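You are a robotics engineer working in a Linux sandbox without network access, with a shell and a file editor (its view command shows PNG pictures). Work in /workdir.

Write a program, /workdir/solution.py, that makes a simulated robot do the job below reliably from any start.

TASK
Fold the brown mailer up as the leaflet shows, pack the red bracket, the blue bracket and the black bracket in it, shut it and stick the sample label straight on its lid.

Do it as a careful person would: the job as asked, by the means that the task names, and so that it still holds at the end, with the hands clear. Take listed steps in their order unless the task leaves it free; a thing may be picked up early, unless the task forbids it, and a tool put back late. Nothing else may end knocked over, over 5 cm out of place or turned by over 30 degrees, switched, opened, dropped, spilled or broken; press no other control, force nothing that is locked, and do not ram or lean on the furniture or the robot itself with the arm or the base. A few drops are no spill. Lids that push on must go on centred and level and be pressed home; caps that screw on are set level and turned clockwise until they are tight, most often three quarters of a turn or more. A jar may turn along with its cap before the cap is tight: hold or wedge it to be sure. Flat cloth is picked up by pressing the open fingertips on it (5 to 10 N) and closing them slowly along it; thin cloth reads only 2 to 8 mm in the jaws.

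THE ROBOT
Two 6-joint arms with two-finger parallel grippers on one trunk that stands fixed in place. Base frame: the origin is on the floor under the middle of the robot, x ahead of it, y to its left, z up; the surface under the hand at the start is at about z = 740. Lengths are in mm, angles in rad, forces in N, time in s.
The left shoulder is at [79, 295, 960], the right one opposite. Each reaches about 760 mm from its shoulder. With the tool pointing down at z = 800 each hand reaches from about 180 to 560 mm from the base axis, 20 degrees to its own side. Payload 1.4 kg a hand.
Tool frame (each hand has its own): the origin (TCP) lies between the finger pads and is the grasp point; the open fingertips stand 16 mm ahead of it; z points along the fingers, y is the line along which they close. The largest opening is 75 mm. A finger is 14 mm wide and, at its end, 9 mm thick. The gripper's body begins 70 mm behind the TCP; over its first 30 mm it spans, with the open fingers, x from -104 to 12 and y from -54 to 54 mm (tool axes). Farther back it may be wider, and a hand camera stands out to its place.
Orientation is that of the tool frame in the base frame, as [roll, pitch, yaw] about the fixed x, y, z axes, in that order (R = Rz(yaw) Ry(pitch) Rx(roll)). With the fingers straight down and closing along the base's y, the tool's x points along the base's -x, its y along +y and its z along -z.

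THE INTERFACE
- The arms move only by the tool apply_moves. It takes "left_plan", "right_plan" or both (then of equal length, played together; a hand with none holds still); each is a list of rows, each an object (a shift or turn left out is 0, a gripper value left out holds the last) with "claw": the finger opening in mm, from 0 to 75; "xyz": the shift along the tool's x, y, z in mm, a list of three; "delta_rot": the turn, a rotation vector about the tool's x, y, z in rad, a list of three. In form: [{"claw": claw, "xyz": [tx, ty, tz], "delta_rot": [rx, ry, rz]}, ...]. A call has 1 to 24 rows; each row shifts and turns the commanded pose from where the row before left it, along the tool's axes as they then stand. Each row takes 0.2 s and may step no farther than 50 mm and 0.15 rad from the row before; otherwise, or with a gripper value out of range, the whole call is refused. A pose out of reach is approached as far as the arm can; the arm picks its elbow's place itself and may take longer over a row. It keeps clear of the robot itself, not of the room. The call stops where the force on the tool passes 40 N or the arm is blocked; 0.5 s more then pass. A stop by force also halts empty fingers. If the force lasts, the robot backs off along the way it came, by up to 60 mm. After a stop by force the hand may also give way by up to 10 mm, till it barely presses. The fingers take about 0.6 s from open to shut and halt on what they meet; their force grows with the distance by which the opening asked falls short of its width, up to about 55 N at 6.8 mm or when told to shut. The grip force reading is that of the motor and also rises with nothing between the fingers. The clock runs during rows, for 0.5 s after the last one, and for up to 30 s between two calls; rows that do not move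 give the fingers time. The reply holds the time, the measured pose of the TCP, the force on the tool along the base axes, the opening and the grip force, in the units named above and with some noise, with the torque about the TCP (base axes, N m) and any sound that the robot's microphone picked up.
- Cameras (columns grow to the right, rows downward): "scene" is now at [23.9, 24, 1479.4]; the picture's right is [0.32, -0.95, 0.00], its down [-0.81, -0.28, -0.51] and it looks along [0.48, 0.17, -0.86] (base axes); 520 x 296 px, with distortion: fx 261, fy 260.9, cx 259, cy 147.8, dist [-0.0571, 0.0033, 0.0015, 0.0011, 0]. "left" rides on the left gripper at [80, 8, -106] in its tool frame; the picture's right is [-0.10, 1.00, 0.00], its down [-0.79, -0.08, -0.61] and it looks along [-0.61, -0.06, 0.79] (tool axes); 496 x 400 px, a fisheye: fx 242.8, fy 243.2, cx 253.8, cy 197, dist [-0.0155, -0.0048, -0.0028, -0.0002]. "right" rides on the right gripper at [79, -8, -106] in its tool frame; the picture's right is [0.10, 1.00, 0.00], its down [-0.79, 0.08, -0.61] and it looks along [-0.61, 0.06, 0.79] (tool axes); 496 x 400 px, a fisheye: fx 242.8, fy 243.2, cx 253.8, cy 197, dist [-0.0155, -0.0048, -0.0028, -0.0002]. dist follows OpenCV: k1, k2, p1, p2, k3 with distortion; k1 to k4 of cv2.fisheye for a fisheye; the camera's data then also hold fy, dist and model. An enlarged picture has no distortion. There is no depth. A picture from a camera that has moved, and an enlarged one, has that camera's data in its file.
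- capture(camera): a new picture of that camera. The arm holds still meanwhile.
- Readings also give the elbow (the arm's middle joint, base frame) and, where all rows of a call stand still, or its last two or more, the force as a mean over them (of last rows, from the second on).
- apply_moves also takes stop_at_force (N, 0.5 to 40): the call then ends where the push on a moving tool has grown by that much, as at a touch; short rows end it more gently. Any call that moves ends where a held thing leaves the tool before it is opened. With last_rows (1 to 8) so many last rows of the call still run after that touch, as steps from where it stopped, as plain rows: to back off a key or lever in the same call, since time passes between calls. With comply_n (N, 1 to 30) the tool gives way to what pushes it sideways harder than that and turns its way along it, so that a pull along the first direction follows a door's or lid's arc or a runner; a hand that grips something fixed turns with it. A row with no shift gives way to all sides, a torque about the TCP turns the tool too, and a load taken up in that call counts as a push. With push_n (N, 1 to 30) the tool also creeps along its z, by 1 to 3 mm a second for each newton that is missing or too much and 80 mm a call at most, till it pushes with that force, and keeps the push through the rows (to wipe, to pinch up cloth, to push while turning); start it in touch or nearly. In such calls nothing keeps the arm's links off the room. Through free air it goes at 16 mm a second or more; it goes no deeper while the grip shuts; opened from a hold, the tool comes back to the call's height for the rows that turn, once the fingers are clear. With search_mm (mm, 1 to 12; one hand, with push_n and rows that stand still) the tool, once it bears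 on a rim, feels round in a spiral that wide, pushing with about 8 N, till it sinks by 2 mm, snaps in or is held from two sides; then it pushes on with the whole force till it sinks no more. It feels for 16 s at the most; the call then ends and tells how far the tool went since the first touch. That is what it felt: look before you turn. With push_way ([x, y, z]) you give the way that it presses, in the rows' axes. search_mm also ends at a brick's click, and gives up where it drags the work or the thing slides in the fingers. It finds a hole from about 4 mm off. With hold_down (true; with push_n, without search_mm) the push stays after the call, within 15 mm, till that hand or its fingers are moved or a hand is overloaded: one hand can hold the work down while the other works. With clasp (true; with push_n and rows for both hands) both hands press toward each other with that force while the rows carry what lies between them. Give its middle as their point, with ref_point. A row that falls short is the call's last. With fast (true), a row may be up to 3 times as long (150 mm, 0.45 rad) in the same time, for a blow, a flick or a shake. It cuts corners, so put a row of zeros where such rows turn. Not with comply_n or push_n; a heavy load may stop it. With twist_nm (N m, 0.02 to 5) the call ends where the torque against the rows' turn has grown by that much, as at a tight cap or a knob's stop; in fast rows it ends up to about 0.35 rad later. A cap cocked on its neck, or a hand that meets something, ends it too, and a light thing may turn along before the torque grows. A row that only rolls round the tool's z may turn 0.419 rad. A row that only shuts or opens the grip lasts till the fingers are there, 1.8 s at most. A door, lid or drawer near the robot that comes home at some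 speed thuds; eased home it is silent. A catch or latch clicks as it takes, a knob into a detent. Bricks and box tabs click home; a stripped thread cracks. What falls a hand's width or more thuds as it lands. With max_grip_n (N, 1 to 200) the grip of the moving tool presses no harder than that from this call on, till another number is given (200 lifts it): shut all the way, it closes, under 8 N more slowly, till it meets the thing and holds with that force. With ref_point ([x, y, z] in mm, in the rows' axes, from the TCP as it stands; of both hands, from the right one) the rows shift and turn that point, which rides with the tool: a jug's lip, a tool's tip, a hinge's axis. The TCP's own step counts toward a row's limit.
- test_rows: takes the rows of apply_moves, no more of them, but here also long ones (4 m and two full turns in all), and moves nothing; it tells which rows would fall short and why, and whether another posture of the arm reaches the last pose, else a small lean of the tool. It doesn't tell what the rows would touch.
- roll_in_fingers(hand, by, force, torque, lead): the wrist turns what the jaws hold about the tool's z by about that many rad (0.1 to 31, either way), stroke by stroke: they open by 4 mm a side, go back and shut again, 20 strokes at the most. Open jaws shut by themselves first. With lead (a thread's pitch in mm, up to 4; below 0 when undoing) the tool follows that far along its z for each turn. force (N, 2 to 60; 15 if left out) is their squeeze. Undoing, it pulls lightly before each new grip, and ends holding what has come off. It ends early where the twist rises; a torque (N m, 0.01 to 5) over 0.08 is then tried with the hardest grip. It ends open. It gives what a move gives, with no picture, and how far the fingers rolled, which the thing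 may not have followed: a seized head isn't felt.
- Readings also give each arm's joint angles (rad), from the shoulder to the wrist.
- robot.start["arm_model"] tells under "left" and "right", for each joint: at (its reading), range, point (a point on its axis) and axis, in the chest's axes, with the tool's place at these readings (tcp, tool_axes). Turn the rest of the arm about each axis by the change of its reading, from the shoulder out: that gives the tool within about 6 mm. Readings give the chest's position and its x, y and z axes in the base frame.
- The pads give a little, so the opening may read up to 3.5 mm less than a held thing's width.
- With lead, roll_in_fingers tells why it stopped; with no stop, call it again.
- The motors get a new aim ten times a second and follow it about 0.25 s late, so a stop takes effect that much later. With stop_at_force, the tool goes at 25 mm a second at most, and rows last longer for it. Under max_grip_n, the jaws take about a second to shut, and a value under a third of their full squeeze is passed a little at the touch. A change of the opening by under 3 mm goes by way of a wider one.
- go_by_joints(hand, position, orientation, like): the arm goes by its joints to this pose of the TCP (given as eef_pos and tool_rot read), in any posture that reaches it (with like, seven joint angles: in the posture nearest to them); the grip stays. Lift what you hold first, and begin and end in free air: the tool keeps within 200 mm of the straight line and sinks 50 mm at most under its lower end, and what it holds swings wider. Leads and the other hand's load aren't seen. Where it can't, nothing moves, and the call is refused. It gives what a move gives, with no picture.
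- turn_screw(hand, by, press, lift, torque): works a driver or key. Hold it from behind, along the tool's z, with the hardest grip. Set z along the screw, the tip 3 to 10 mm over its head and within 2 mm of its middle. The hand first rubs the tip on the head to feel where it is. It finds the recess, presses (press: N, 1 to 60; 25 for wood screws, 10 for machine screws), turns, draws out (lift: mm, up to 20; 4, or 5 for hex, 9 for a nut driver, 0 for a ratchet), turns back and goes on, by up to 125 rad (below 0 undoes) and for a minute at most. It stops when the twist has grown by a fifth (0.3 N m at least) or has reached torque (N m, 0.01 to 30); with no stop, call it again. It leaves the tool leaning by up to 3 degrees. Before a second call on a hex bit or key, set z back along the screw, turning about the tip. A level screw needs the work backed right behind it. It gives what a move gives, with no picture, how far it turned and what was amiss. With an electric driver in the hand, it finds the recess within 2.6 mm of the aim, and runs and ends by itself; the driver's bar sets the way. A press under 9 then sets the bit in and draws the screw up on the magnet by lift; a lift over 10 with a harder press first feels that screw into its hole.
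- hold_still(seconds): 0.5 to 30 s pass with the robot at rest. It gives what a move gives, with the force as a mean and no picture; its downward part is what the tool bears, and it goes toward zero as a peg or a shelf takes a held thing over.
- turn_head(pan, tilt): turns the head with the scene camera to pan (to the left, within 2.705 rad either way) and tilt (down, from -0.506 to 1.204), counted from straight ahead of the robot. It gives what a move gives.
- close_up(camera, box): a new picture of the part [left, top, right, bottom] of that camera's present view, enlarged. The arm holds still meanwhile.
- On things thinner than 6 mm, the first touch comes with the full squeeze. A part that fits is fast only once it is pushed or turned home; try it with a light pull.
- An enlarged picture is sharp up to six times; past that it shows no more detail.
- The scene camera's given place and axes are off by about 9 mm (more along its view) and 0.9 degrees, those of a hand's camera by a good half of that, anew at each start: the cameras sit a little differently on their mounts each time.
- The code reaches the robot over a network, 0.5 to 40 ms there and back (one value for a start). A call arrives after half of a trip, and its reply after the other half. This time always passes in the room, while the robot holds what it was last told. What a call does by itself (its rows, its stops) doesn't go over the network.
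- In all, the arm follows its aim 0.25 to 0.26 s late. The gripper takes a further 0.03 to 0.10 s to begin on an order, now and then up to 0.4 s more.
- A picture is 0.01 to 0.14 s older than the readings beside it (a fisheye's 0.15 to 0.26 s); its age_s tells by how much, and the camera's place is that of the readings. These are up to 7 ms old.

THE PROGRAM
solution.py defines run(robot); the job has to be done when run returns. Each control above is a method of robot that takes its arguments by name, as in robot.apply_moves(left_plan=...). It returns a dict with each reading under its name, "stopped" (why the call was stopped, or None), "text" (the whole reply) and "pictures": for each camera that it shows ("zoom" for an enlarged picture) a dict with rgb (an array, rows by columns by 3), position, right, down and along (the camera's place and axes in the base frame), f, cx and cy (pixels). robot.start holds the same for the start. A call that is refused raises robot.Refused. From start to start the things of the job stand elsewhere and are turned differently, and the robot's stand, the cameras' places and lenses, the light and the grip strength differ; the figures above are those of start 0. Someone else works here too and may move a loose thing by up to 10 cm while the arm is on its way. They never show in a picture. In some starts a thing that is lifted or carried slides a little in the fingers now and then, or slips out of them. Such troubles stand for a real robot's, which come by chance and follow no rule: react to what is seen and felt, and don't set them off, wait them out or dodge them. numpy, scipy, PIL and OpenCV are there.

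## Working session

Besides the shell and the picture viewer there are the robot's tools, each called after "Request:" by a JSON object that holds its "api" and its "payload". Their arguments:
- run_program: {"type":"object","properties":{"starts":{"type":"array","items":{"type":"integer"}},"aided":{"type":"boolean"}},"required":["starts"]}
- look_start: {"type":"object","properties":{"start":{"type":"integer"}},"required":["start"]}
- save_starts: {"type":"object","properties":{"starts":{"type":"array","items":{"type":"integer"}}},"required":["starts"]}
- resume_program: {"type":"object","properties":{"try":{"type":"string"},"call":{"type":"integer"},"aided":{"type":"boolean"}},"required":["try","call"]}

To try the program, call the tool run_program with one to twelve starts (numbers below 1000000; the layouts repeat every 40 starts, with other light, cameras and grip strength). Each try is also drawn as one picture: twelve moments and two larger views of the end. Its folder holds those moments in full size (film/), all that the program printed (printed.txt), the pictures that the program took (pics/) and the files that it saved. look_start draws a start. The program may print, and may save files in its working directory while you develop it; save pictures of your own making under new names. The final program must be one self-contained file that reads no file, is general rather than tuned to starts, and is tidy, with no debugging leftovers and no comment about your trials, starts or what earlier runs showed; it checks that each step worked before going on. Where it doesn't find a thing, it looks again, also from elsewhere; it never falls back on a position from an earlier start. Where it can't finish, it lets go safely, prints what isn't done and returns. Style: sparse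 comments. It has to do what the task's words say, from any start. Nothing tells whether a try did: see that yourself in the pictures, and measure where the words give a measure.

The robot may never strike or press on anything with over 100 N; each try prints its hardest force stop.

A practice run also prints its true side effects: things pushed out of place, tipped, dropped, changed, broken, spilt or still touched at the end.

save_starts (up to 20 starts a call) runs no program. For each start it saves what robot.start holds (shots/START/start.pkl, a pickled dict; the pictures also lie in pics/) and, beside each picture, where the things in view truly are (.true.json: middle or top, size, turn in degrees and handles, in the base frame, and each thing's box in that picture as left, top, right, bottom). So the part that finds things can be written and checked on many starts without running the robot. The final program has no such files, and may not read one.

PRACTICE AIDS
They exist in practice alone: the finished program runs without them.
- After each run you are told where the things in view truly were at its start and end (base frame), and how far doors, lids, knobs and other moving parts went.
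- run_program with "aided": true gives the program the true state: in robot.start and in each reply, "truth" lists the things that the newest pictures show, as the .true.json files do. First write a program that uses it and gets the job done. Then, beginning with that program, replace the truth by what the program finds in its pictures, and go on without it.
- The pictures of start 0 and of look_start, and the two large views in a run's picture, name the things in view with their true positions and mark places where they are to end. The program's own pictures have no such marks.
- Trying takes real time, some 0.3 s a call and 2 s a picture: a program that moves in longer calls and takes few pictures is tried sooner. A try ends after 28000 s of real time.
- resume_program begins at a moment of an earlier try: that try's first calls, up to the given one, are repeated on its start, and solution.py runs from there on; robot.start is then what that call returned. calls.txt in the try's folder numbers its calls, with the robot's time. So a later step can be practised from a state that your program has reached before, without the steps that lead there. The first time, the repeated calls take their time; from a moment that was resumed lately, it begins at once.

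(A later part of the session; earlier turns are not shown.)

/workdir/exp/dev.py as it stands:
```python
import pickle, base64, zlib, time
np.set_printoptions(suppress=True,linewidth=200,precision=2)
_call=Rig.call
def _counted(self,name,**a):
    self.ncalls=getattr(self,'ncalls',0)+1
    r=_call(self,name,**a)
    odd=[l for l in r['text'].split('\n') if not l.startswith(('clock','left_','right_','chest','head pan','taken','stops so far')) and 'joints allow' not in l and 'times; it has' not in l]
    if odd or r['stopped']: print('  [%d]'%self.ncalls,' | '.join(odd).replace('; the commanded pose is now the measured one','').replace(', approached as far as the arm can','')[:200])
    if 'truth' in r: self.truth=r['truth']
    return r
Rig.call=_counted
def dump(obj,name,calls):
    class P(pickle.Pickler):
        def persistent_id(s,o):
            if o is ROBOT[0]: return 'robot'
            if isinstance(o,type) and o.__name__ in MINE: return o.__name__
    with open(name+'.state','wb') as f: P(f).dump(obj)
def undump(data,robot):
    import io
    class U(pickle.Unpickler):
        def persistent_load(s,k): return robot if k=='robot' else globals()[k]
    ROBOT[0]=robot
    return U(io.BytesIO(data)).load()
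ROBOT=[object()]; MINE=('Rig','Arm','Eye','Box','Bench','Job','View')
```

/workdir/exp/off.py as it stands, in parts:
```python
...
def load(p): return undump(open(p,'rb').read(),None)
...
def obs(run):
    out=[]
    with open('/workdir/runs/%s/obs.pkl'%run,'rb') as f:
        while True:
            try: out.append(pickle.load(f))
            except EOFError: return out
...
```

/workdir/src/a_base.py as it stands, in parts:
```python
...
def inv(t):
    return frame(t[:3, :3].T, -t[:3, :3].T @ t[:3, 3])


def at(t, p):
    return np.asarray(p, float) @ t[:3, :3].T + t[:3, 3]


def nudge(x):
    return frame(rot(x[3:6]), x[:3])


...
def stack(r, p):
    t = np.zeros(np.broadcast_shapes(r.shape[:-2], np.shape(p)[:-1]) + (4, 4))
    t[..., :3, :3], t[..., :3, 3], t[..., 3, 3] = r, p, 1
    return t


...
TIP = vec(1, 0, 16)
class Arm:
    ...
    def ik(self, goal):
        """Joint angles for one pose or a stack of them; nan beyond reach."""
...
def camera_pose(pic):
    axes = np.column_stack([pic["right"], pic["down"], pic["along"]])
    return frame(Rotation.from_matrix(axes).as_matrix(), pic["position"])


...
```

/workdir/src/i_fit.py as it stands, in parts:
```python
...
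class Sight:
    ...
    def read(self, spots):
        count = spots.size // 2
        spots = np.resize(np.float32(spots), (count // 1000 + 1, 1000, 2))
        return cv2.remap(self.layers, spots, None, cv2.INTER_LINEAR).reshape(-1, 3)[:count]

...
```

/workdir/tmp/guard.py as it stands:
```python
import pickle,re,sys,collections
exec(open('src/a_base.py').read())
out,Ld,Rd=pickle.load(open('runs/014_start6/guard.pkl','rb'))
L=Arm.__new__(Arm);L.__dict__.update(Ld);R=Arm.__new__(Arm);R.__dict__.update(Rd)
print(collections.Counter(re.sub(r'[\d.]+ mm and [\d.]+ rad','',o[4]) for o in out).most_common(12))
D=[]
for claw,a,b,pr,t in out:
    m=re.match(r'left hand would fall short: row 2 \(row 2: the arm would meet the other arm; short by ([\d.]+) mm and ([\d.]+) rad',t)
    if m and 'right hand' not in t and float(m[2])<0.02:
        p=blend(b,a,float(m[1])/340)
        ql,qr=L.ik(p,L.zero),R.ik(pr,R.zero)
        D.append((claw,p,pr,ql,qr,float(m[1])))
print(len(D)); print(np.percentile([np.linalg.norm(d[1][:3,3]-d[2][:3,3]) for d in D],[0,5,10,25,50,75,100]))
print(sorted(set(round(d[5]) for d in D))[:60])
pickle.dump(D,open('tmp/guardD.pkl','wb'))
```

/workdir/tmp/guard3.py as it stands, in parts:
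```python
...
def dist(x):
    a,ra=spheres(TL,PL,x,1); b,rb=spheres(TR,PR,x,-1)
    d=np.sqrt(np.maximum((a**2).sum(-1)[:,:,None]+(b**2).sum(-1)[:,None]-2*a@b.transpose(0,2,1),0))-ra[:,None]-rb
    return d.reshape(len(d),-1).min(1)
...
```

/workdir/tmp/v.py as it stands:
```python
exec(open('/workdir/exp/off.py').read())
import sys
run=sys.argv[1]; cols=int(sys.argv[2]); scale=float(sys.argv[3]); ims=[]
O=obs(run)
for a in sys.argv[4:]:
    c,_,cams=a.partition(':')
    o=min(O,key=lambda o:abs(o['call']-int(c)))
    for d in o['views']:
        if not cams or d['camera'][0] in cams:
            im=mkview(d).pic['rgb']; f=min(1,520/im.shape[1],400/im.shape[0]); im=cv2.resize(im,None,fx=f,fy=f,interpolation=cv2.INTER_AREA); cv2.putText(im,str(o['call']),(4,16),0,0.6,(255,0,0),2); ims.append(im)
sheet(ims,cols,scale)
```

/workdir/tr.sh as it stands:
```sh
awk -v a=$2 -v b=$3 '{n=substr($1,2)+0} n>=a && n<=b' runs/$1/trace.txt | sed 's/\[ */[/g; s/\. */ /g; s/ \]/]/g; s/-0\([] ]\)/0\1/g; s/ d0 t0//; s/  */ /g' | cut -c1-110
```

View /workdir/tmp/m.png

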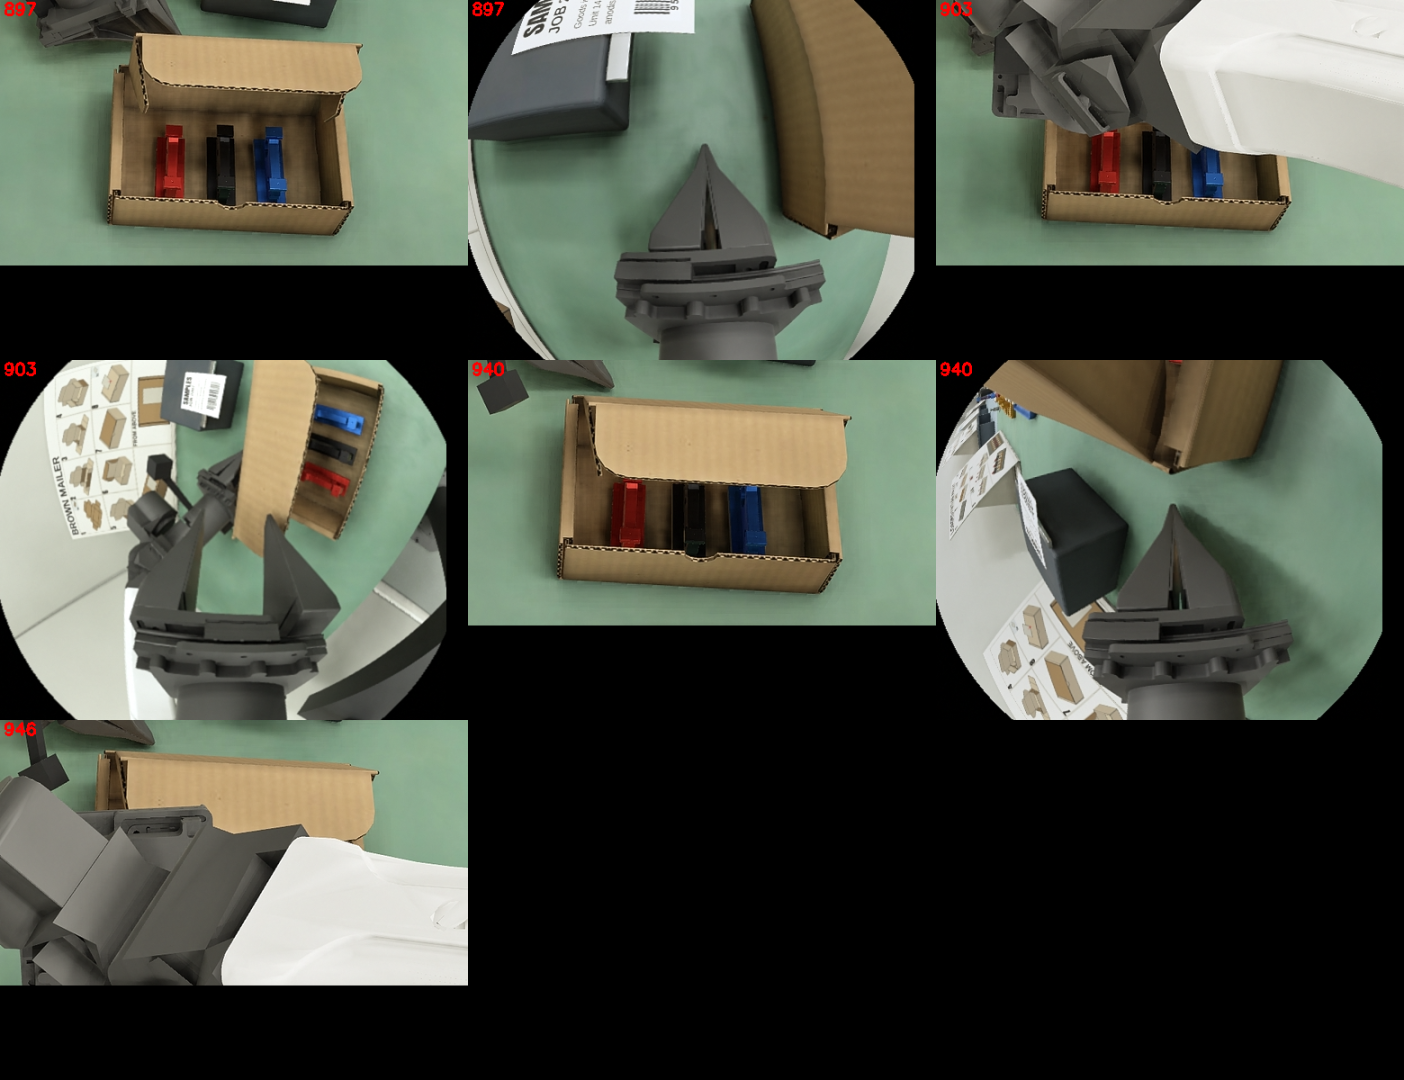

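```bash
cd /workdir; cat > tmp/w2.py <<'E'
exec(open('/workdir/exp/off.py').read())
import sys
run=sys.argv[1]; O=obs(run)
for c in map(int,sys.argv[2:]):
    o=min(O,key=lambda o:abs(o['call']-c)); R=o['views'][0]['robot']
    print(o['call'],len(R),[ (k,s[np.argmin(s[:,2])].round()) for k,s in enumerate(R) if s[:,2].min()<765])
    print({n:(p[:3,3].round(),h) for n,(p,h) in o['blocks'].items() if n in('leaflet','feeder','fixtures')},o['front'])
E
OMP_NUM_THREADS=1 python3 tmp/w2.py 129_start78 897 903 940 946 1003 1009;  OMP_NUM_THREADS=1 python3 tmp/w2.py 129_start44 610 616 640; cat src/h_find.py | sed -n 1,70p
```

```text
897 34 [(0, array([499., -28., 710.])), (1, array([508., -28., 707.])), (2, array([503.,  77., 728.])), (3, array([528.,  78., 719.])), (4, array([546.,  84., 719.]))]
{'fixtures': (array([  430., -1018.,   705.]), array([172. , 482.5, 105. ])), 'feeder': (array([ 622., -124.,  778.]), array([60. , 60. , 38.5]))} 258.0
903 34 [(0, array([514., -38., 738.])), (1, array([523., -38., 736.])), (2, array([514.,  69., 748.])), (3, array([540.,  69., 744.])), (4, array([559.,  75., 747.]))]
{'fixtures': (array([  430., -1018.,   705.]), array([172. , 482.5, 105. ])), 'feeder': (array([ 622., -124.,  778.]), array([60. , 60. , 38.5]))} 258.0
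940 34 [(0, array([534., -13., 737.])), (1, array([537., -19., 743.])), (2, array([576.,  39., 757.])), (4, array([601.,  85., 752.]))]
{'fixtures': (array([  430., -1018.,   705.]), array([172. , 482.5, 105. ])), 'feeder': (array([ 622., -124.,  778.]), array([60. , 60. , 38.5]))} 258.0
946 34 [(0, array([532., -19., 732.])), (1, array([535., -25., 739.])), (2, array([571.,  34., 757.])), (4, array([594.,  80., 754.]))]
{'fixtures': (array([  430., -1018.,   705.]), array([172. , 482.5, 105. ])), 'feeder': (array([ 622., -124.,  778.]), array([60. , 60. , 38.5]))} 258.0
1003 34 [(0, array([528., -17., 753.])), (1, array([531., -23., 759.]))]
{'fixtures': (array([  430., -1018.,   705.]), array([172. , 482.5, 105. ])), 'feeder': (array([ 622., -124.,  778.]), array([60. , 60. , 38.5]))} 258.0
1009 34 [(0, array([504., -33., 735.])), (1, array([506., -39., 741.])), (2, array([549.,  16., 756.])), (4, array([585.,  77., 751.]))]
{'fixtures': (array([  430., -1018.,   705.]), array([172. , 482.5, 105. ])), 'feeder': (array([ 622., -124.,  778.]), array([60. , 60. , 38.5]))} 258.0
608 34 []
{'fixtures': (array([ 464., -970.,  705.]), array([174. , 530.5, 105. ])), 'feeder': (array([623., -92., 778.]), array([60. , 60. , 38.5]))} 290.0
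616 34 [(0, array([407., 307., 759.])), (1, array([403., 289., 759.]))]
{'fixtures': (array([ 464., -970.,  705.]), array([174. , 530.5, 105. ])), 'feeder': (array([623., -92., 778.]), array([60. , 60. , 38.5]))} 290.0
640 34 [(0, array([406., 305., 759.])), (1, array([402., 288., 759.]))]
{'fixtures': (array([ 464., -970.,  705.]), array([174. , 530.5, 105. ])), 'feeder': (array([623., -92., 778.]), array([60. , 60. , 38.5]))} 290.0


# ---------------------------------------------------------------- finding the loose things and the clutter

FEEDER_TOP = TABLE + 75
BRACKETS = ("red", "blue", "black")
FEEDER = (-60, 60), (-18, 102), (-75, 2)


class Plan:
    """A view as it falls on a level plane."""

    def __init__(self, view, z, cell, xs=(150, 900), ys=(-600, 750)):
        self.view, self.z, self.cell = view, z, cell
        self.grid = plan_grid(z, cell, xs, ys)
        self.uv = view.px(self.grid)

    def of(self, mask):
        return np.nan_to_num(sample(mask.astype(np.float32), self.uv)) > 0.5

    def disc(self, size):
        return cv2.getStructuringElement(cv2.MORPH_ELLIPSE, (int(size / self.cell) | 1,) * 2)

    def blobs(self, mask, close=0, trim=0):
        """The points of each patch of a mask, with gaps closed and thin parts trimmed."""
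        mask = cv2.morphologyEx(mask.astype(np.uint8), cv2.MORPH_CLOSE, self.disc(close))
        count, parts = cv2.connectedComponents(cv2.morphologyEx(mask, cv2.MORPH_OPEN, self.disc(trim)))
        return [self.grid[parts == k] for k in range(1, count)]

    def area(self, points):
        return len(points) * self.cell ** 2

    def shadow(self, solids):
        """The cells that convex solids hide from the camera."""
        eye, mask = self.view.cam[:3, 3], np.zeros(self.grid.shape[:2], np.uint8)
        for corners in solids:
            cast = eye + (corners - eye) * ((eye[2] - self.z) / np.maximum(eye[2] - corners[:, 2:], 20))
            cells = (cast - self.grid[0, 0])[:, 1::-1] / self.cell
            cv2.fillConvexPoly(mask, cv2.convexHull(np.rint(cells * 8).astype(np.int32)), 1, shift=3)
        return mask > 0


def around(point, half):
    return [(p - half, p + half) for p in point[:2]]


def find_bench(view):
    """The bench's edges, and what stands along its back and to the right."""
    bench, plan = Bench(), Plan(view, TABLE, 4)
    green = plan.of((view.green > 0.55) & (view.green < 1.6) & (view.light > 0.55))
    xs, ys = plan.grid[:, 0, 0], plan.grid[0, :, 1]
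    bench.front = xs[np.argmax(green[:, np.abs(ys - 150) < 300].mean(1) > 0.3)] + 4
    left = ys[np.flatnonzero(green[(xs > bench.front) & (xs < bench.front + 450)].mean(0) > 0.25)[-1]]
    here, tall = np.eye(4), (600, 1600)
    bench.put("left wall", here, (-500, 1500), (left, 1500), tall)
    bench.put("back wall", here, (bench.front + 640, 1500), (-1500, 1500), tall)
    band = (plan.grid[..., 0] > bench.front + 420) & (plan.grid[..., 0] < bench.front + 620) & (plan.grid[..., 1] < left)
    for k, foot in enumerate(plan.blobs(plan.of(view.white) & band, 130, 30)):
        if plan.area(foot) > 9000:
            x = foot[:, 0].min()
            y = foot[foot[:, 0] < x + 60, 1]
            bench.put("leaflet %d" % k, here, (x - 2, 1500), (y.min() - 10, y.max() + 5), (600, TABLE + 310))
    trays = [b for b in plan.blobs(plan.of(view.bluish), 0, 0) if plan.area(b) > 9000]
    if trays:
        (x0, y0, _), (x1, y1, _) = trays[0].min(0), trays[0].max(0)
        bench.put("tray", here, (x0 - 5, x1), (y0, y1 + 6), (600, TABLE + 42))
        bench.put("fixtures", here, (bench.front, x1 + 60), (-1500, y0 - 15), (600, TABLE + 70))
    return bench
```

```bash
cd /workdir; cat > tmp/w3.py <<'E'
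exec(open('/workdir/exp/off.py').read())
j=load('runs/129_start78/s893.state'); A=j.rig['left']; print(A.error.round(3),A.astray,A.bias,A.q,A.limits.T)
O=obs('129_start78')
for c in (897,940,1003):
    o=min(O,key=lambda o:abs(o['call']-c))
    for d in o['views']:
        if d['camera']=='left':
            T=camera_pose(d['pic'])@inv(j.rig.eyes['left'].nominal); print(c,'read tip',at(T,TIP).round(),'z',T[:3,2].round(2),'x',T[:3,0].round(2),'ik',A.ik(T).round(2),'believed',at(d['cam']@inv(nudge(j.rig.eyes['left'].error))@inv(j.rig.eyes['left'].nominal),TIP).round())
E
OMP_NUM_THREADS=1 python3 tmp/w3.py; sed -n '/^shut #893/,/^shut #936/p' runs/129_start78/log.txt | cut -c1-200; sed -n 876,900p runs/129_start78/calls.txt | tr '\n' ';'
```

```text
[ 0.   -0.   -0.   -0.05 -0.01  0.04 -0.85  2.08  3.23  0.   -0.  ] 0.0 [ 0.03 -0.02  0.03 -0.03  0.03  0.03] [ 0.14 -0.28  1.93  1.18  1.69  0.05] [[-2.58 -1.54  0.03 -1.54  0.03 -2.06]
 [ 3.02  2.06  3.05  1.54  3.11  2.06]]
897 read tip [491. -32. 715.] z [-0.31 -0.46 -0.83] x [ 0.15 -0.89  0.43] ik [0.41 1.6  0.33 1.33 0.99 2.01] believed [500. -34. 713.]
940 read tip [525. -17. 740.] z [ 0.03 -0.66 -0.75] x [-0.95 -0.25  0.19] ik [0.35 1.32 0.85 0.65 0.91 0.79] believed [530. -21. 744.]
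1003 read tip [518. -21. 757.] z [-0.01 -0.68 -0.73] x [-0.97 -0.18  0.18] ik [0.36 1.32 0.79 0.74 0.88 0.72] believed [524. -24. 760.]
shut #893 1948s
   shut left room 4
   #903 (412 -84 -87) d6  lbe=94
   #911 (427 -84 -94) d24  front=83 lid=64 tuck=79
  [912] right hand out of reach: row 5 (row 5: the arm would meet the other arm; short by 3.0 mm and 0.017 rad)
  [921] right hand out of reach: row 1 (row 1: the arm would meet the other arm; short by 3.0 mm and 0.0 rad)
   #929 (427 -84 -90) d11  lid=40 tuck=53
   #936 (423 -82 -88) d7  rw=104
shut #936 2036s
876 1561.9 s close_up;877 1563.1 s apply_moves;878 1564.2 s apply_moves;879 1565.0 s apply_moves;880 1565.8 s apply_moves;881 1566.5 s apply_moves;882 1567.5 s apply_moves;883 1568.6 s apply_moves;884 1569.8 s apply_moves;885 1569.8 s close_up;886 1569.9 s capture;887 1570.0 s capture;888 1579.2 s apply_moves;889 1584.7 s apply_moves;890 1585.6 s apply_moves;891 1585.7 s close_up;892 1585.8 s capture;893 1585.8 s capture;894 1593.9 s apply_moves;895 1595.7 s apply_moves;896 1595.7 s close_up;897 1595.8 s capture;898 1598.0 s apply_moves;899 1599.4 s apply_moves;900 1601.8 s apply_moves;
```

```bash
cd /workdir; bash tr.sh 129_start56 690 830;  OMP_NUM_THREADS=1 python3 tmp/v.py 129_start56 4 0.7 702:s 713:sr 721:srl 766 810
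```

```text
#690 m r [35 35 120] err [1 -2 4] [0 1 0] w75 0/75 g0 F3 
#691 m r [95 42 154] err [0 1 3] [1 0 0] w75 0/75 g0 F2 
#693 m l [-44 32 104] err [0 -1 -4] [-1 0 0] w6 4/0 g37 F5 
#694 w l [-44 32 104] err [0 -1 -3] [-1 0 0] w6 4/0 g36 F5 
#695 m l [-43 46 111] err [1 0 -2] [0 0 0] w6 4/0 g37 F1 
#696 m l [-45 21 103] err [-1 1 -4] [0 1 0] w74 5/75 g0 F4 
#697 m l [-114 11 104] err [0 0 -1] [0 1 0] w74 5/75 g0 F6 
#708 m r [55 69 12] err [0 -3 0] [-1 1 0] w0 0/0 g41 F3 
#709 m r [57 58 4] err [2 -1 -3] [0 -1 0] w0 0/0 g41 F12 
#715 m l [50 28 201] err [-1 6 1] [1 0 0] w41 8/42 g0 F3 
#716 m l [50 -17 164] err [-1 7 2] [1 -1 0] w41 7/42 g0 F3 
#717 m l [49 -33 128] err [-2 0 -6] [0 0 0] w41 7/42 g0 F5 
#718 m l [49 -39 100] err [-2 -10 -13] [-2 1 -2] w41 6/42 g1 F9 
#719 m l [49 -42 91] err [-2 -12 -8] [-2 1 -2] w42 1/42 g1 F10 
#722 m l [49 -44 88] err [-1 -19 -10] [-3 2 -3] w42 1/42 g2 F15 
#725 m l [49 -46 87] err [-1 -27 -12] [-5 2 -4] w42 1/42 g2 F17 
#728 m l [49 -45 82] err [-1 -32 -17] [-6 3 -5] w42 1/42 g2 F17 
#731 m l [51 -46 81] err [0 -39 -18] [-7 3 -5] w42 2/42 g3 F21 
#732 m l [52 -45 80] err [2 -35 -2] [-6 2 -6] w42 1/42 g2 F23 
#733 m l [50 -53 72] err [1 -18 -4] [-3 1 -3] w31 8/32 g0 F14 
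#734 m l [49 -58 67] err [1 -12 -5] [-2 1 -3] w21 7/22 g0 F9 
#735 m l [48 -61 65] err [2 -8 -4] [-1 0 -2] w11 8/12 g0 F4 
#736 m l [49 -60 88] err [3 -7 -10] [-1 0 -2] w11 8/12 g0 F3 
#737 m r [81 78 38] err [-1 0 1] [0 0 0] w0 0/0 g41 F4 
#754 m r [56 71 12] err [1 -1 2] [-1 0 0] w0 0/0 g41 F12 
#755 m r [59 58 3] err [4 -1 -3] [0 0 0] w0 0/0 g41 F13 
#760 m l [26 -47 130] err [-19 4 -1] [-2 0 2] w41 5/42 g0 F2 
#761 m l [24 -47 115] err [-21 0 -8] [-3 0 2] w41 5/42 g0 F3 
#762 m l [25 -44 105] err [-20 -2 -10] [-3 1 2] w41 7/42 g1 F5 
#763 m l [25 -30 101] err [-20 -1 -4] [-3 0 2] w41 8/42 g0 F4 
#764 m l [25 -30 99] err [-20 -1 2] [-2 1 2] w41 8/42 g1 F7 
#767 m l [29 -34 97] err [-16 -11 1] [-3 1 2] w41 8/42 g2 F11 d0 t5
#770 m l [29 -33 97] err [-16 -16 0] [-4 1 1] w41 9/42 g2 F16 d0 t4
#773 m l [28 -32 97] err [-17 -21 0] [-5 2 1] w42 0/42 g3 F14 d0 t5
#776 m l [23 -34 87] err [-22 -29 -10] [-8 3 1] w42 2/42 g3 F18 d0 t4
#777 m l [21 -34 87] err [-24 -26 6] [-6 4 2] w42 3/42 g3 F16 
#778 m l [22 -49 68] err [-23 -16 -7] [-4 2 2] w32 9/32 g4 F7 
#779 m l [23 -51 68] err [-22 -7 -3] [-3 1 3] w22 1/22 g1 F5 
#780 m l [25 -55 68] err [-20 -3 0] [-2 1 3] w11 9/12 g3 F4 
#781 m l [26 -52 98] err [-19 1 0] [-1 0 3] w11 8/12 g0 F1 
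#782 m r [77 81 46] err [-2 0 2] [0 0 0] w0 0/0 g40 F9 
#798 m r [17 72 11] err [2 0 0] [0 0 0] w0 0/0 g40 F11 
#799 m r [17 64 4] err [2 4 -3] [1 -1 -1] w0 0/0 g40 F13 
#804 m l [-3 -42 137] err [-18 4 6] [0 0 2] w41 8/42 g0 F2 
#805 m l [-4 -44 124] err [-19 0 -1] [-1 0 2] w41 8/42 g0 F3 
#806 m l [-4 -41 112] err [-19 -2 -5] [-2 0 2] w41 9/42 g0 F5 
#807 m l [-3 -27 110] err [-18 -1 1] [-1 0 2] w41 7/42 g1 F6 
#808 m l [-3 -25 104] err [-18 2 7] [0 -1 2] w41 7/42 g1 F6 
#811 m l [-4 -22 99] err [-19 -1 2] [-1 0 3] w41 7/42 g2 F8 d0 t4
#814 m l [-4 -23 92] err [-19 -7 -5] [-2 0 2] w41 9/42 g1 F10 d0 t5
#817 m l [-7 -23 86] err [-22 -13 -11] [-4 0 2] w41 9/42 g2 F10 d0 t7
#820 m l [-4 -24 84] err [-19 -20 -13] [-5 0 1] w42 3/42 g2 F11 d0 t9
#821 m l [-6 -30 68] err [-21 -23 -13] [-6 0 1] w42 2/42 g3 F12 
#822 m l [-3 -39 66] err [-18 -6 -9] [-2 0 2] w32 5/32 g4 F5 
#824 m l [18 -48 62] err [3 -4 -9] [-2 3 -1] w21 5/22 g0 F7 
#825 m l [18 -51 60] err [3 1 -8] [0 3 -1] w11 8/12 g0 F5 
#826 m l [28 -48 92] err [13 4 -6] [1 2 -2] w11 9/12 g0 F2 
#827 m r [43 77 32] err [2 -2 -5] [0 -2 0] w0 0/0 g40 F2 
```

View /workdir/tmp/m.png

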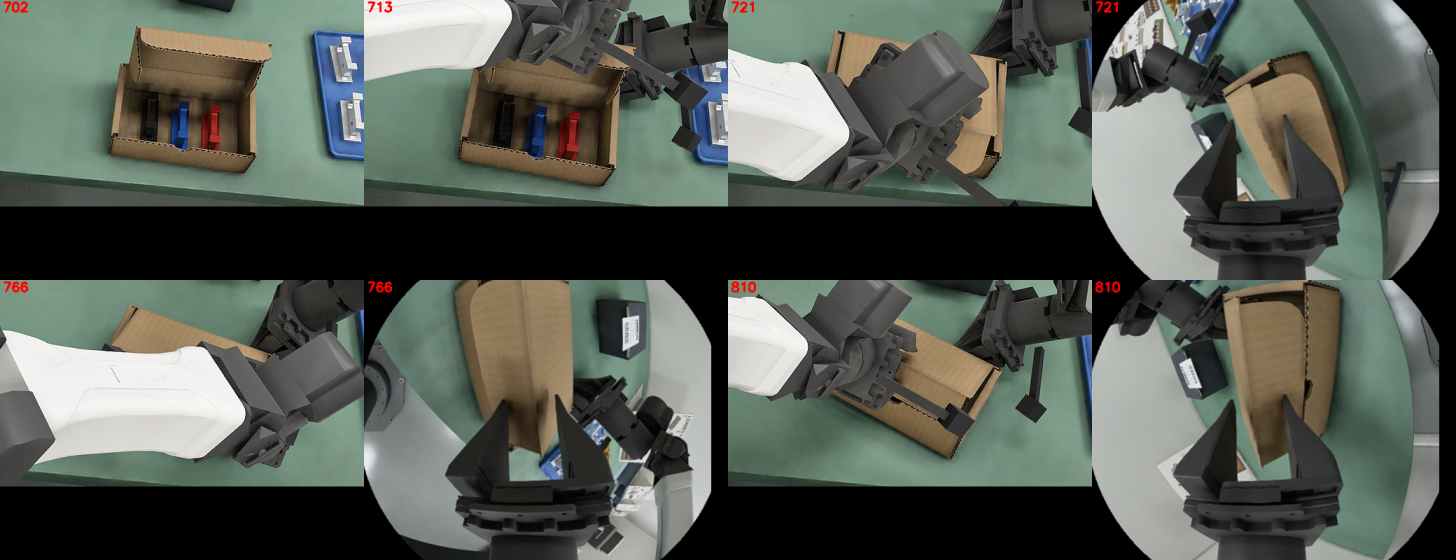

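```bash
cd /workdir; cat > tmp/s2d.py <<'E'
import numpy as np
R=np.radians
def D(a): return np.stack([-np.cos(R(a))*-1,np.sin(R(a))],-1)   # y toward back; angle 90 = up, 180 = forward
def crs(a,b): return a[...,0]*b[...,1]-a[...,1]*b[...,0]
def pts(yb,be,la,th):
    B=np.stack([yb+56.6,1.5+0*yb],-1); H=B+57.9*D(be); A=H+110.1*D(be+la); E=A+51*D(be+la+th); return B,H,A,E
def sim(way,n=300,seed=0,lid0=(0,30),err=3.0,verbose=False,mu=None,rate=40):
    "way: rows (y,z,tilt,gap,fy,fz,steps) for finger 1's inner edge"
    g=np.random.default_rng(seed); U=lambda a,b:g.uniform(a,b,n)
    be=U(83,90); la=U(*lid0); th=U(50,57); yb=np.zeros(n); rb=82+0*be; rl=la.copy(); rt=th.copy(); fr=U(85,91.5)
    ks=U(0.7,1.2); W=U(2.2,4); mf=U(0.4,0.9) if mu is None else mu+0*be; e=g.normal(0,err,(n,2)); et=g.normal(0,1.5,n); dead=U(1,2.5)
    rows=way(be,la,th,fr); off=np.zeros((n,2)); S={}; clear=np.full(n,np.nan); thmax=th.copy(); tip=np.zeros(n); peak=np.zeros(n)
    K=4.0
    for i in range(1,len(rows)):
        a,b=rows[i-1],rows[i]; m=int(b[6]*rate)
        for s in range(1,m+1):
            y,z,tl,gap,fy,fz=[a[k]+(b[k]-a[k])*s/m for k in range(6)]
            t=tl+et; ax=np.stack([np.sin(R(t)),-np.cos(R(t))],-1); cl=np.stack([np.cos(R(t)),np.sin(R(t))],-1); gap=(gap+0*be)[:,None]
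            P1=np.stack([y+0*be,z+0*be],-1)+e+off; P2=P1+cl*gap; O1=P1-cl*9; O2=P2+cl*9
            B,H,A,E=pts(yb,be,la,th); F0=np.stack([yb-56.6,1.5+0*yb],-1); F1=F0+56.3*D(180-fr)
            Q=np.zeros((n,4)); Fh=np.zeros((n,2))
            def put(body,p,f):
                nonlocal Fh
                if body=='h': Fh+=f; return
                Q[:,0]+=f[:,0]
                if body in 'lt': Q[:,1]+=crs(p-B,f); Q[:,2]+=crs(p-H,f)
                if body=='t': Q[:,3]+=crs(p-A,f)
            C=[(p,'h',s0,s1,bd,1.5,mf) for p in (P1,O1,P2,O2) for s0,s1,bd in ((A,E,'t'),(H,A,'l'))]
            C+=[(p,bd,s0,s1,'h',1.5,mf) for p,bd in ((A,'l'),(E,'t')) for s0,s1 in ((P1,P1-ax*60),(P2,P2-ax*60),(P1,O1),(P2,O2))]
            C+=[(F1,'b',A,E,'t',3,0.45),(E,'t',F0,F1,'b',3,0.45),(P1,'h',F0,F1,'b',1.5,mf),(O1,'h',F0,F1,'b',1.5,mf),(F1,'b',P1,O1,'h',1.5,mf),(F1,'b',P1,P1-ax*60,'h',1.5,mf)]
            for k,(p,bp,s0,s1,bs,r,mu_) in enumerate(C):
                d=s1-s0; L=np.linalg.norm(d,axis=1); u=np.clip(((p-s0)*d).sum(1)/L,0,L); c=s0+d*(u/L)[:,None]; v=p-c; dist=np.linalg.norm(v,axis=1)+1e-9
                pen=np.maximum(r+1-dist,0)
                if not pen.any(): S.pop(k,None); continue
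                N=K*pen*(1+pen); anchor=S.get(k,u); anchor=np.clip(anchor,u-mu_*N/K,u+mu_*N/K); S[k]=anchor
                f=v/dist[:,None]*N[:,None]-d/L[:,None]*(K*(u-anchor))[:,None]; put(bp,p,f); put(bs,p,-f)
            soft=lambda x,c:np.sign(x)*np.maximum(np.abs(x)-c,0)
            down=np.maximum(Fh[:,1],-1)
            yb=yb+soft(Q[:,0],0.45*(W+down))*0.035
            be=np.clip(be+soft(Q[:,1]-7*(be-rb),60)*0.0002,83,92)
            la=np.minimum(la+soft(Q[:,2]-6.5*ks*(la-rl),26)*0.0002,182-be); th=th+soft(Q[:,3]-6*ks*(th-rt),24)*0.0016
            rl+=np.maximum(0.58*la-rl,0)*0.003*40/rate; rt+=np.maximum(0.58*th-rt,0)*0.003*40/rate
            F=Fh+np.stack([fy+0*be,fz+0*be],-1); fa=(F*ax).sum(1)-0.9*(off*ax).sum(1); fc=(F*cl).sum(1)-0.3*(off*cl).sum(1)
            off=off+ax*(soft(fa,dead*1.3)*0.04)[:,None]+cl*(soft(fc,dead)*0.04)[:,None]
            new=np.isnan(clear)&(E[:,1]<F1[:,1]+3.5); clear=np.where(new,E[:,0]-F1[:,0]-3,clear); thmax=np.maximum(thmax,th)
            peak=np.maximum(peak,np.linalg.norm(Fh,axis=1))
        if verbose: print(i,' '.join('%s %s'%(k,np.percentile(v,(5,50,95)).round(p).tolist()) for k,v,p in (('slope',be+la,0),('th',th,0),('yb',yb,0),('Fy',-Fh[:,0],1),('Fz',-Fh[:,1],1),('Ein',E[:,0]-F1[:,0]-3,0),('Ez',E[:,1]-F1[:,1]-3,0))))
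    ok=(E[:,0]>F1[:,0])&(E[:,1]<45)
    return dict(ok=ok,clear=clear,thmax=thmax,yb=yb,peak=peak,e=e,mf=mf,slope=be+la)
def station(be,la,th,d1,tilt,gap=None,push=(0,0),steps=6,sink=0):
    B,H,A,E=pts(0*be,be,la,th); u=D(be+la+th); nrm=np.stack([u[...,1],-u[...,0]],-1); P1=A+d1*u+2.5*nrm
    cl=np.array([np.cos(R(tilt)),np.sin(R(tilt))]); P1=P1+nrm*np.maximum(9*(nrm@cl),0)[...,None]
    if gap is None:
        w=D(be+la); nl=np.stack([w[...,1],-w[...,0]],-1); gap=np.minimum((2.5-sink-((P1-H)*nl).sum(-1))/(nl@cl),75)
    return (P1[...,0],P1[...,1],tilt,gap,*push,steps)
def report(r): 
    c=np.nan_to_num(r['clear'],nan=-30); print('ok %.2f  clear>1 %.2f'%(r['ok'].mean(),(c>1).mean()),'clear',np.percentile(c,(2,10,50,90)).round(),'thmax',np.percentile(r['thmax'],(10,50,90)).round(),'yb',np.percentile(r['yb'],(5,50,95)).round(),'peak',np.percentile(r['peak'],(50,95)).round(1),'slope',np.percentile(r['slope'],(5,50)).round())
if __name__=='__main__':
    def way(be,la,th,fr):
        S=lambda sl,t,*a,**k:station(be,np.maximum(la,sl-be),t+0*be,*a,**k)
        rows=[S(0,th-16,38,40,75),S(0,th,38,40,75,steps=3),S(120,62,38,30,75,steps=8,push=(0,-1)),S(130,75,38,20,75,push=(0,-2)),S(137,92,38,15,push=(0,-3)),S(143,106,38,15,push=(0,-4)),S(151,108,38,20,push=(0,-4)),S(160,106,36,28,push=(0,-4))]
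        print([np.median(r[3]).round() for r in rows])
        z=0*be
        rows+=[(-30-60*.94+z,78-60*.34+z,20,60,0,-4,6),(-30-60*.94+z,61-60*.34+z,20,60,0,-6,6)]
        return rows
    report(sim(way,verbose=True,rate=120))
E
time OMP_NUM_THREADS=1 python3 tmp/s2d.py
```

```text
[np.float64(75.0), np.float64(75.0), np.float64(75.0), np.float64(75.0), np.float64(48.0), np.float64(50.0), np.float64(52.0), np.float64(51.0)]
1 slope [89.0, 103.0, 116.0] th [51.0, 54.0, 58.0] yb [0.0, 0.0, 0.0] Fy [-0.3, -0.0, 0.3] Fz [-1.6, -0.6, 0.0] Ein [15.0, 45.0, 77.0] Ez [106.0, 126.0, 139.0]
2 slope [115.0, 120.0, 123.0] th [58.0, 63.0, 71.0] yb [0.0, 0.0, 0.0] Fy [-1.0, -0.2, 0.5] Fz [-2.1, -1.5, -0.9] Ein [1.0, 7.0, 13.0] Ez [87.0, 92.0, 98.0]
3 slope [126.0, 130.0, 134.0] th [70.0, 75.0, 83.0] yb [0.0, 0.0, 0.0] Fy [1.2, 2.2, 3.4] Fz [-5.3, -4.0, -2.8] Ein [-11.0, -5.0, 1.0] Ez [54.0, 60.0, 69.0]
4 slope [136.0, 141.0, 146.0] th [75.0, 82.0, 90.0] yb [0.0, 4.0, 8.0] Fy [1.7, 3.3, 4.0] Fz [-5.6, -4.1, -3.4] Ein [-18.0, -11.0, -5.0] Ez [26.0, 33.0, 42.0]
5 slope [145.0, 150.0, 154.0] th [74.0, 81.0, 89.0] yb [5.0, 12.0, 17.0] Fy [2.7, 3.6, 5.0] Fz [-6.5, -3.8, -2.8] Ein [-22.0, -16.0, -9.0] Ez [8.0, 14.0, 23.0]
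6 slope [153.0, 158.0, 161.0] th [70.0, 77.0, 86.0] yb [9.0, 15.0, 21.0] Fy [2.2, 3.0, 4.0] Fz [-5.0, -3.5, -2.3] Ein [-27.0, -19.0, -12.0] Ez [-9.0, -2.0, 8.0]
7 slope [161.0, 165.0, 169.0] th [69.0, 75.0, 83.0] yb [9.0, 15.0, 21.0] Fy [-0.8, 1.9, 3.5] Fz [-4.3, -2.7, -2.1] Ein [-27.0, -21.0, -14.0] Ez [-25.0, -18.0, -9.0]
8 slope [167.0, 170.0, 174.0] th [55.0, 58.0, 61.0] yb [3.0, 12.0, 20.0] Fy [-3.5, -2.4, -1.6] Fz [-3.3, -2.7, -2.3] Ein [-37.0, -33.0, -28.0] Ez [-29.0, -21.0, -12.0]
9 slope [176.0, 177.0, 178.0] th [43.0, 51.0, 56.0] yb [3.0, 12.0, 20.0] Fy [-0.8, 0.2, 1.3] Fz [-17.5, -13.2, -8.3] Ein [-37.0, -35.0, -32.0] Ez [-38.0, -33.0, -27.0]
ok 0.00  clear>1 0.00 clear [-28. -25. -19. -13.] thmax [77. 82. 88.] yb [ 3. 12. 20.] peak [13.2 17.6] slope [176. 177.]
real	0m18.644s
user	0m18.503s
sys	0m0.032s
```

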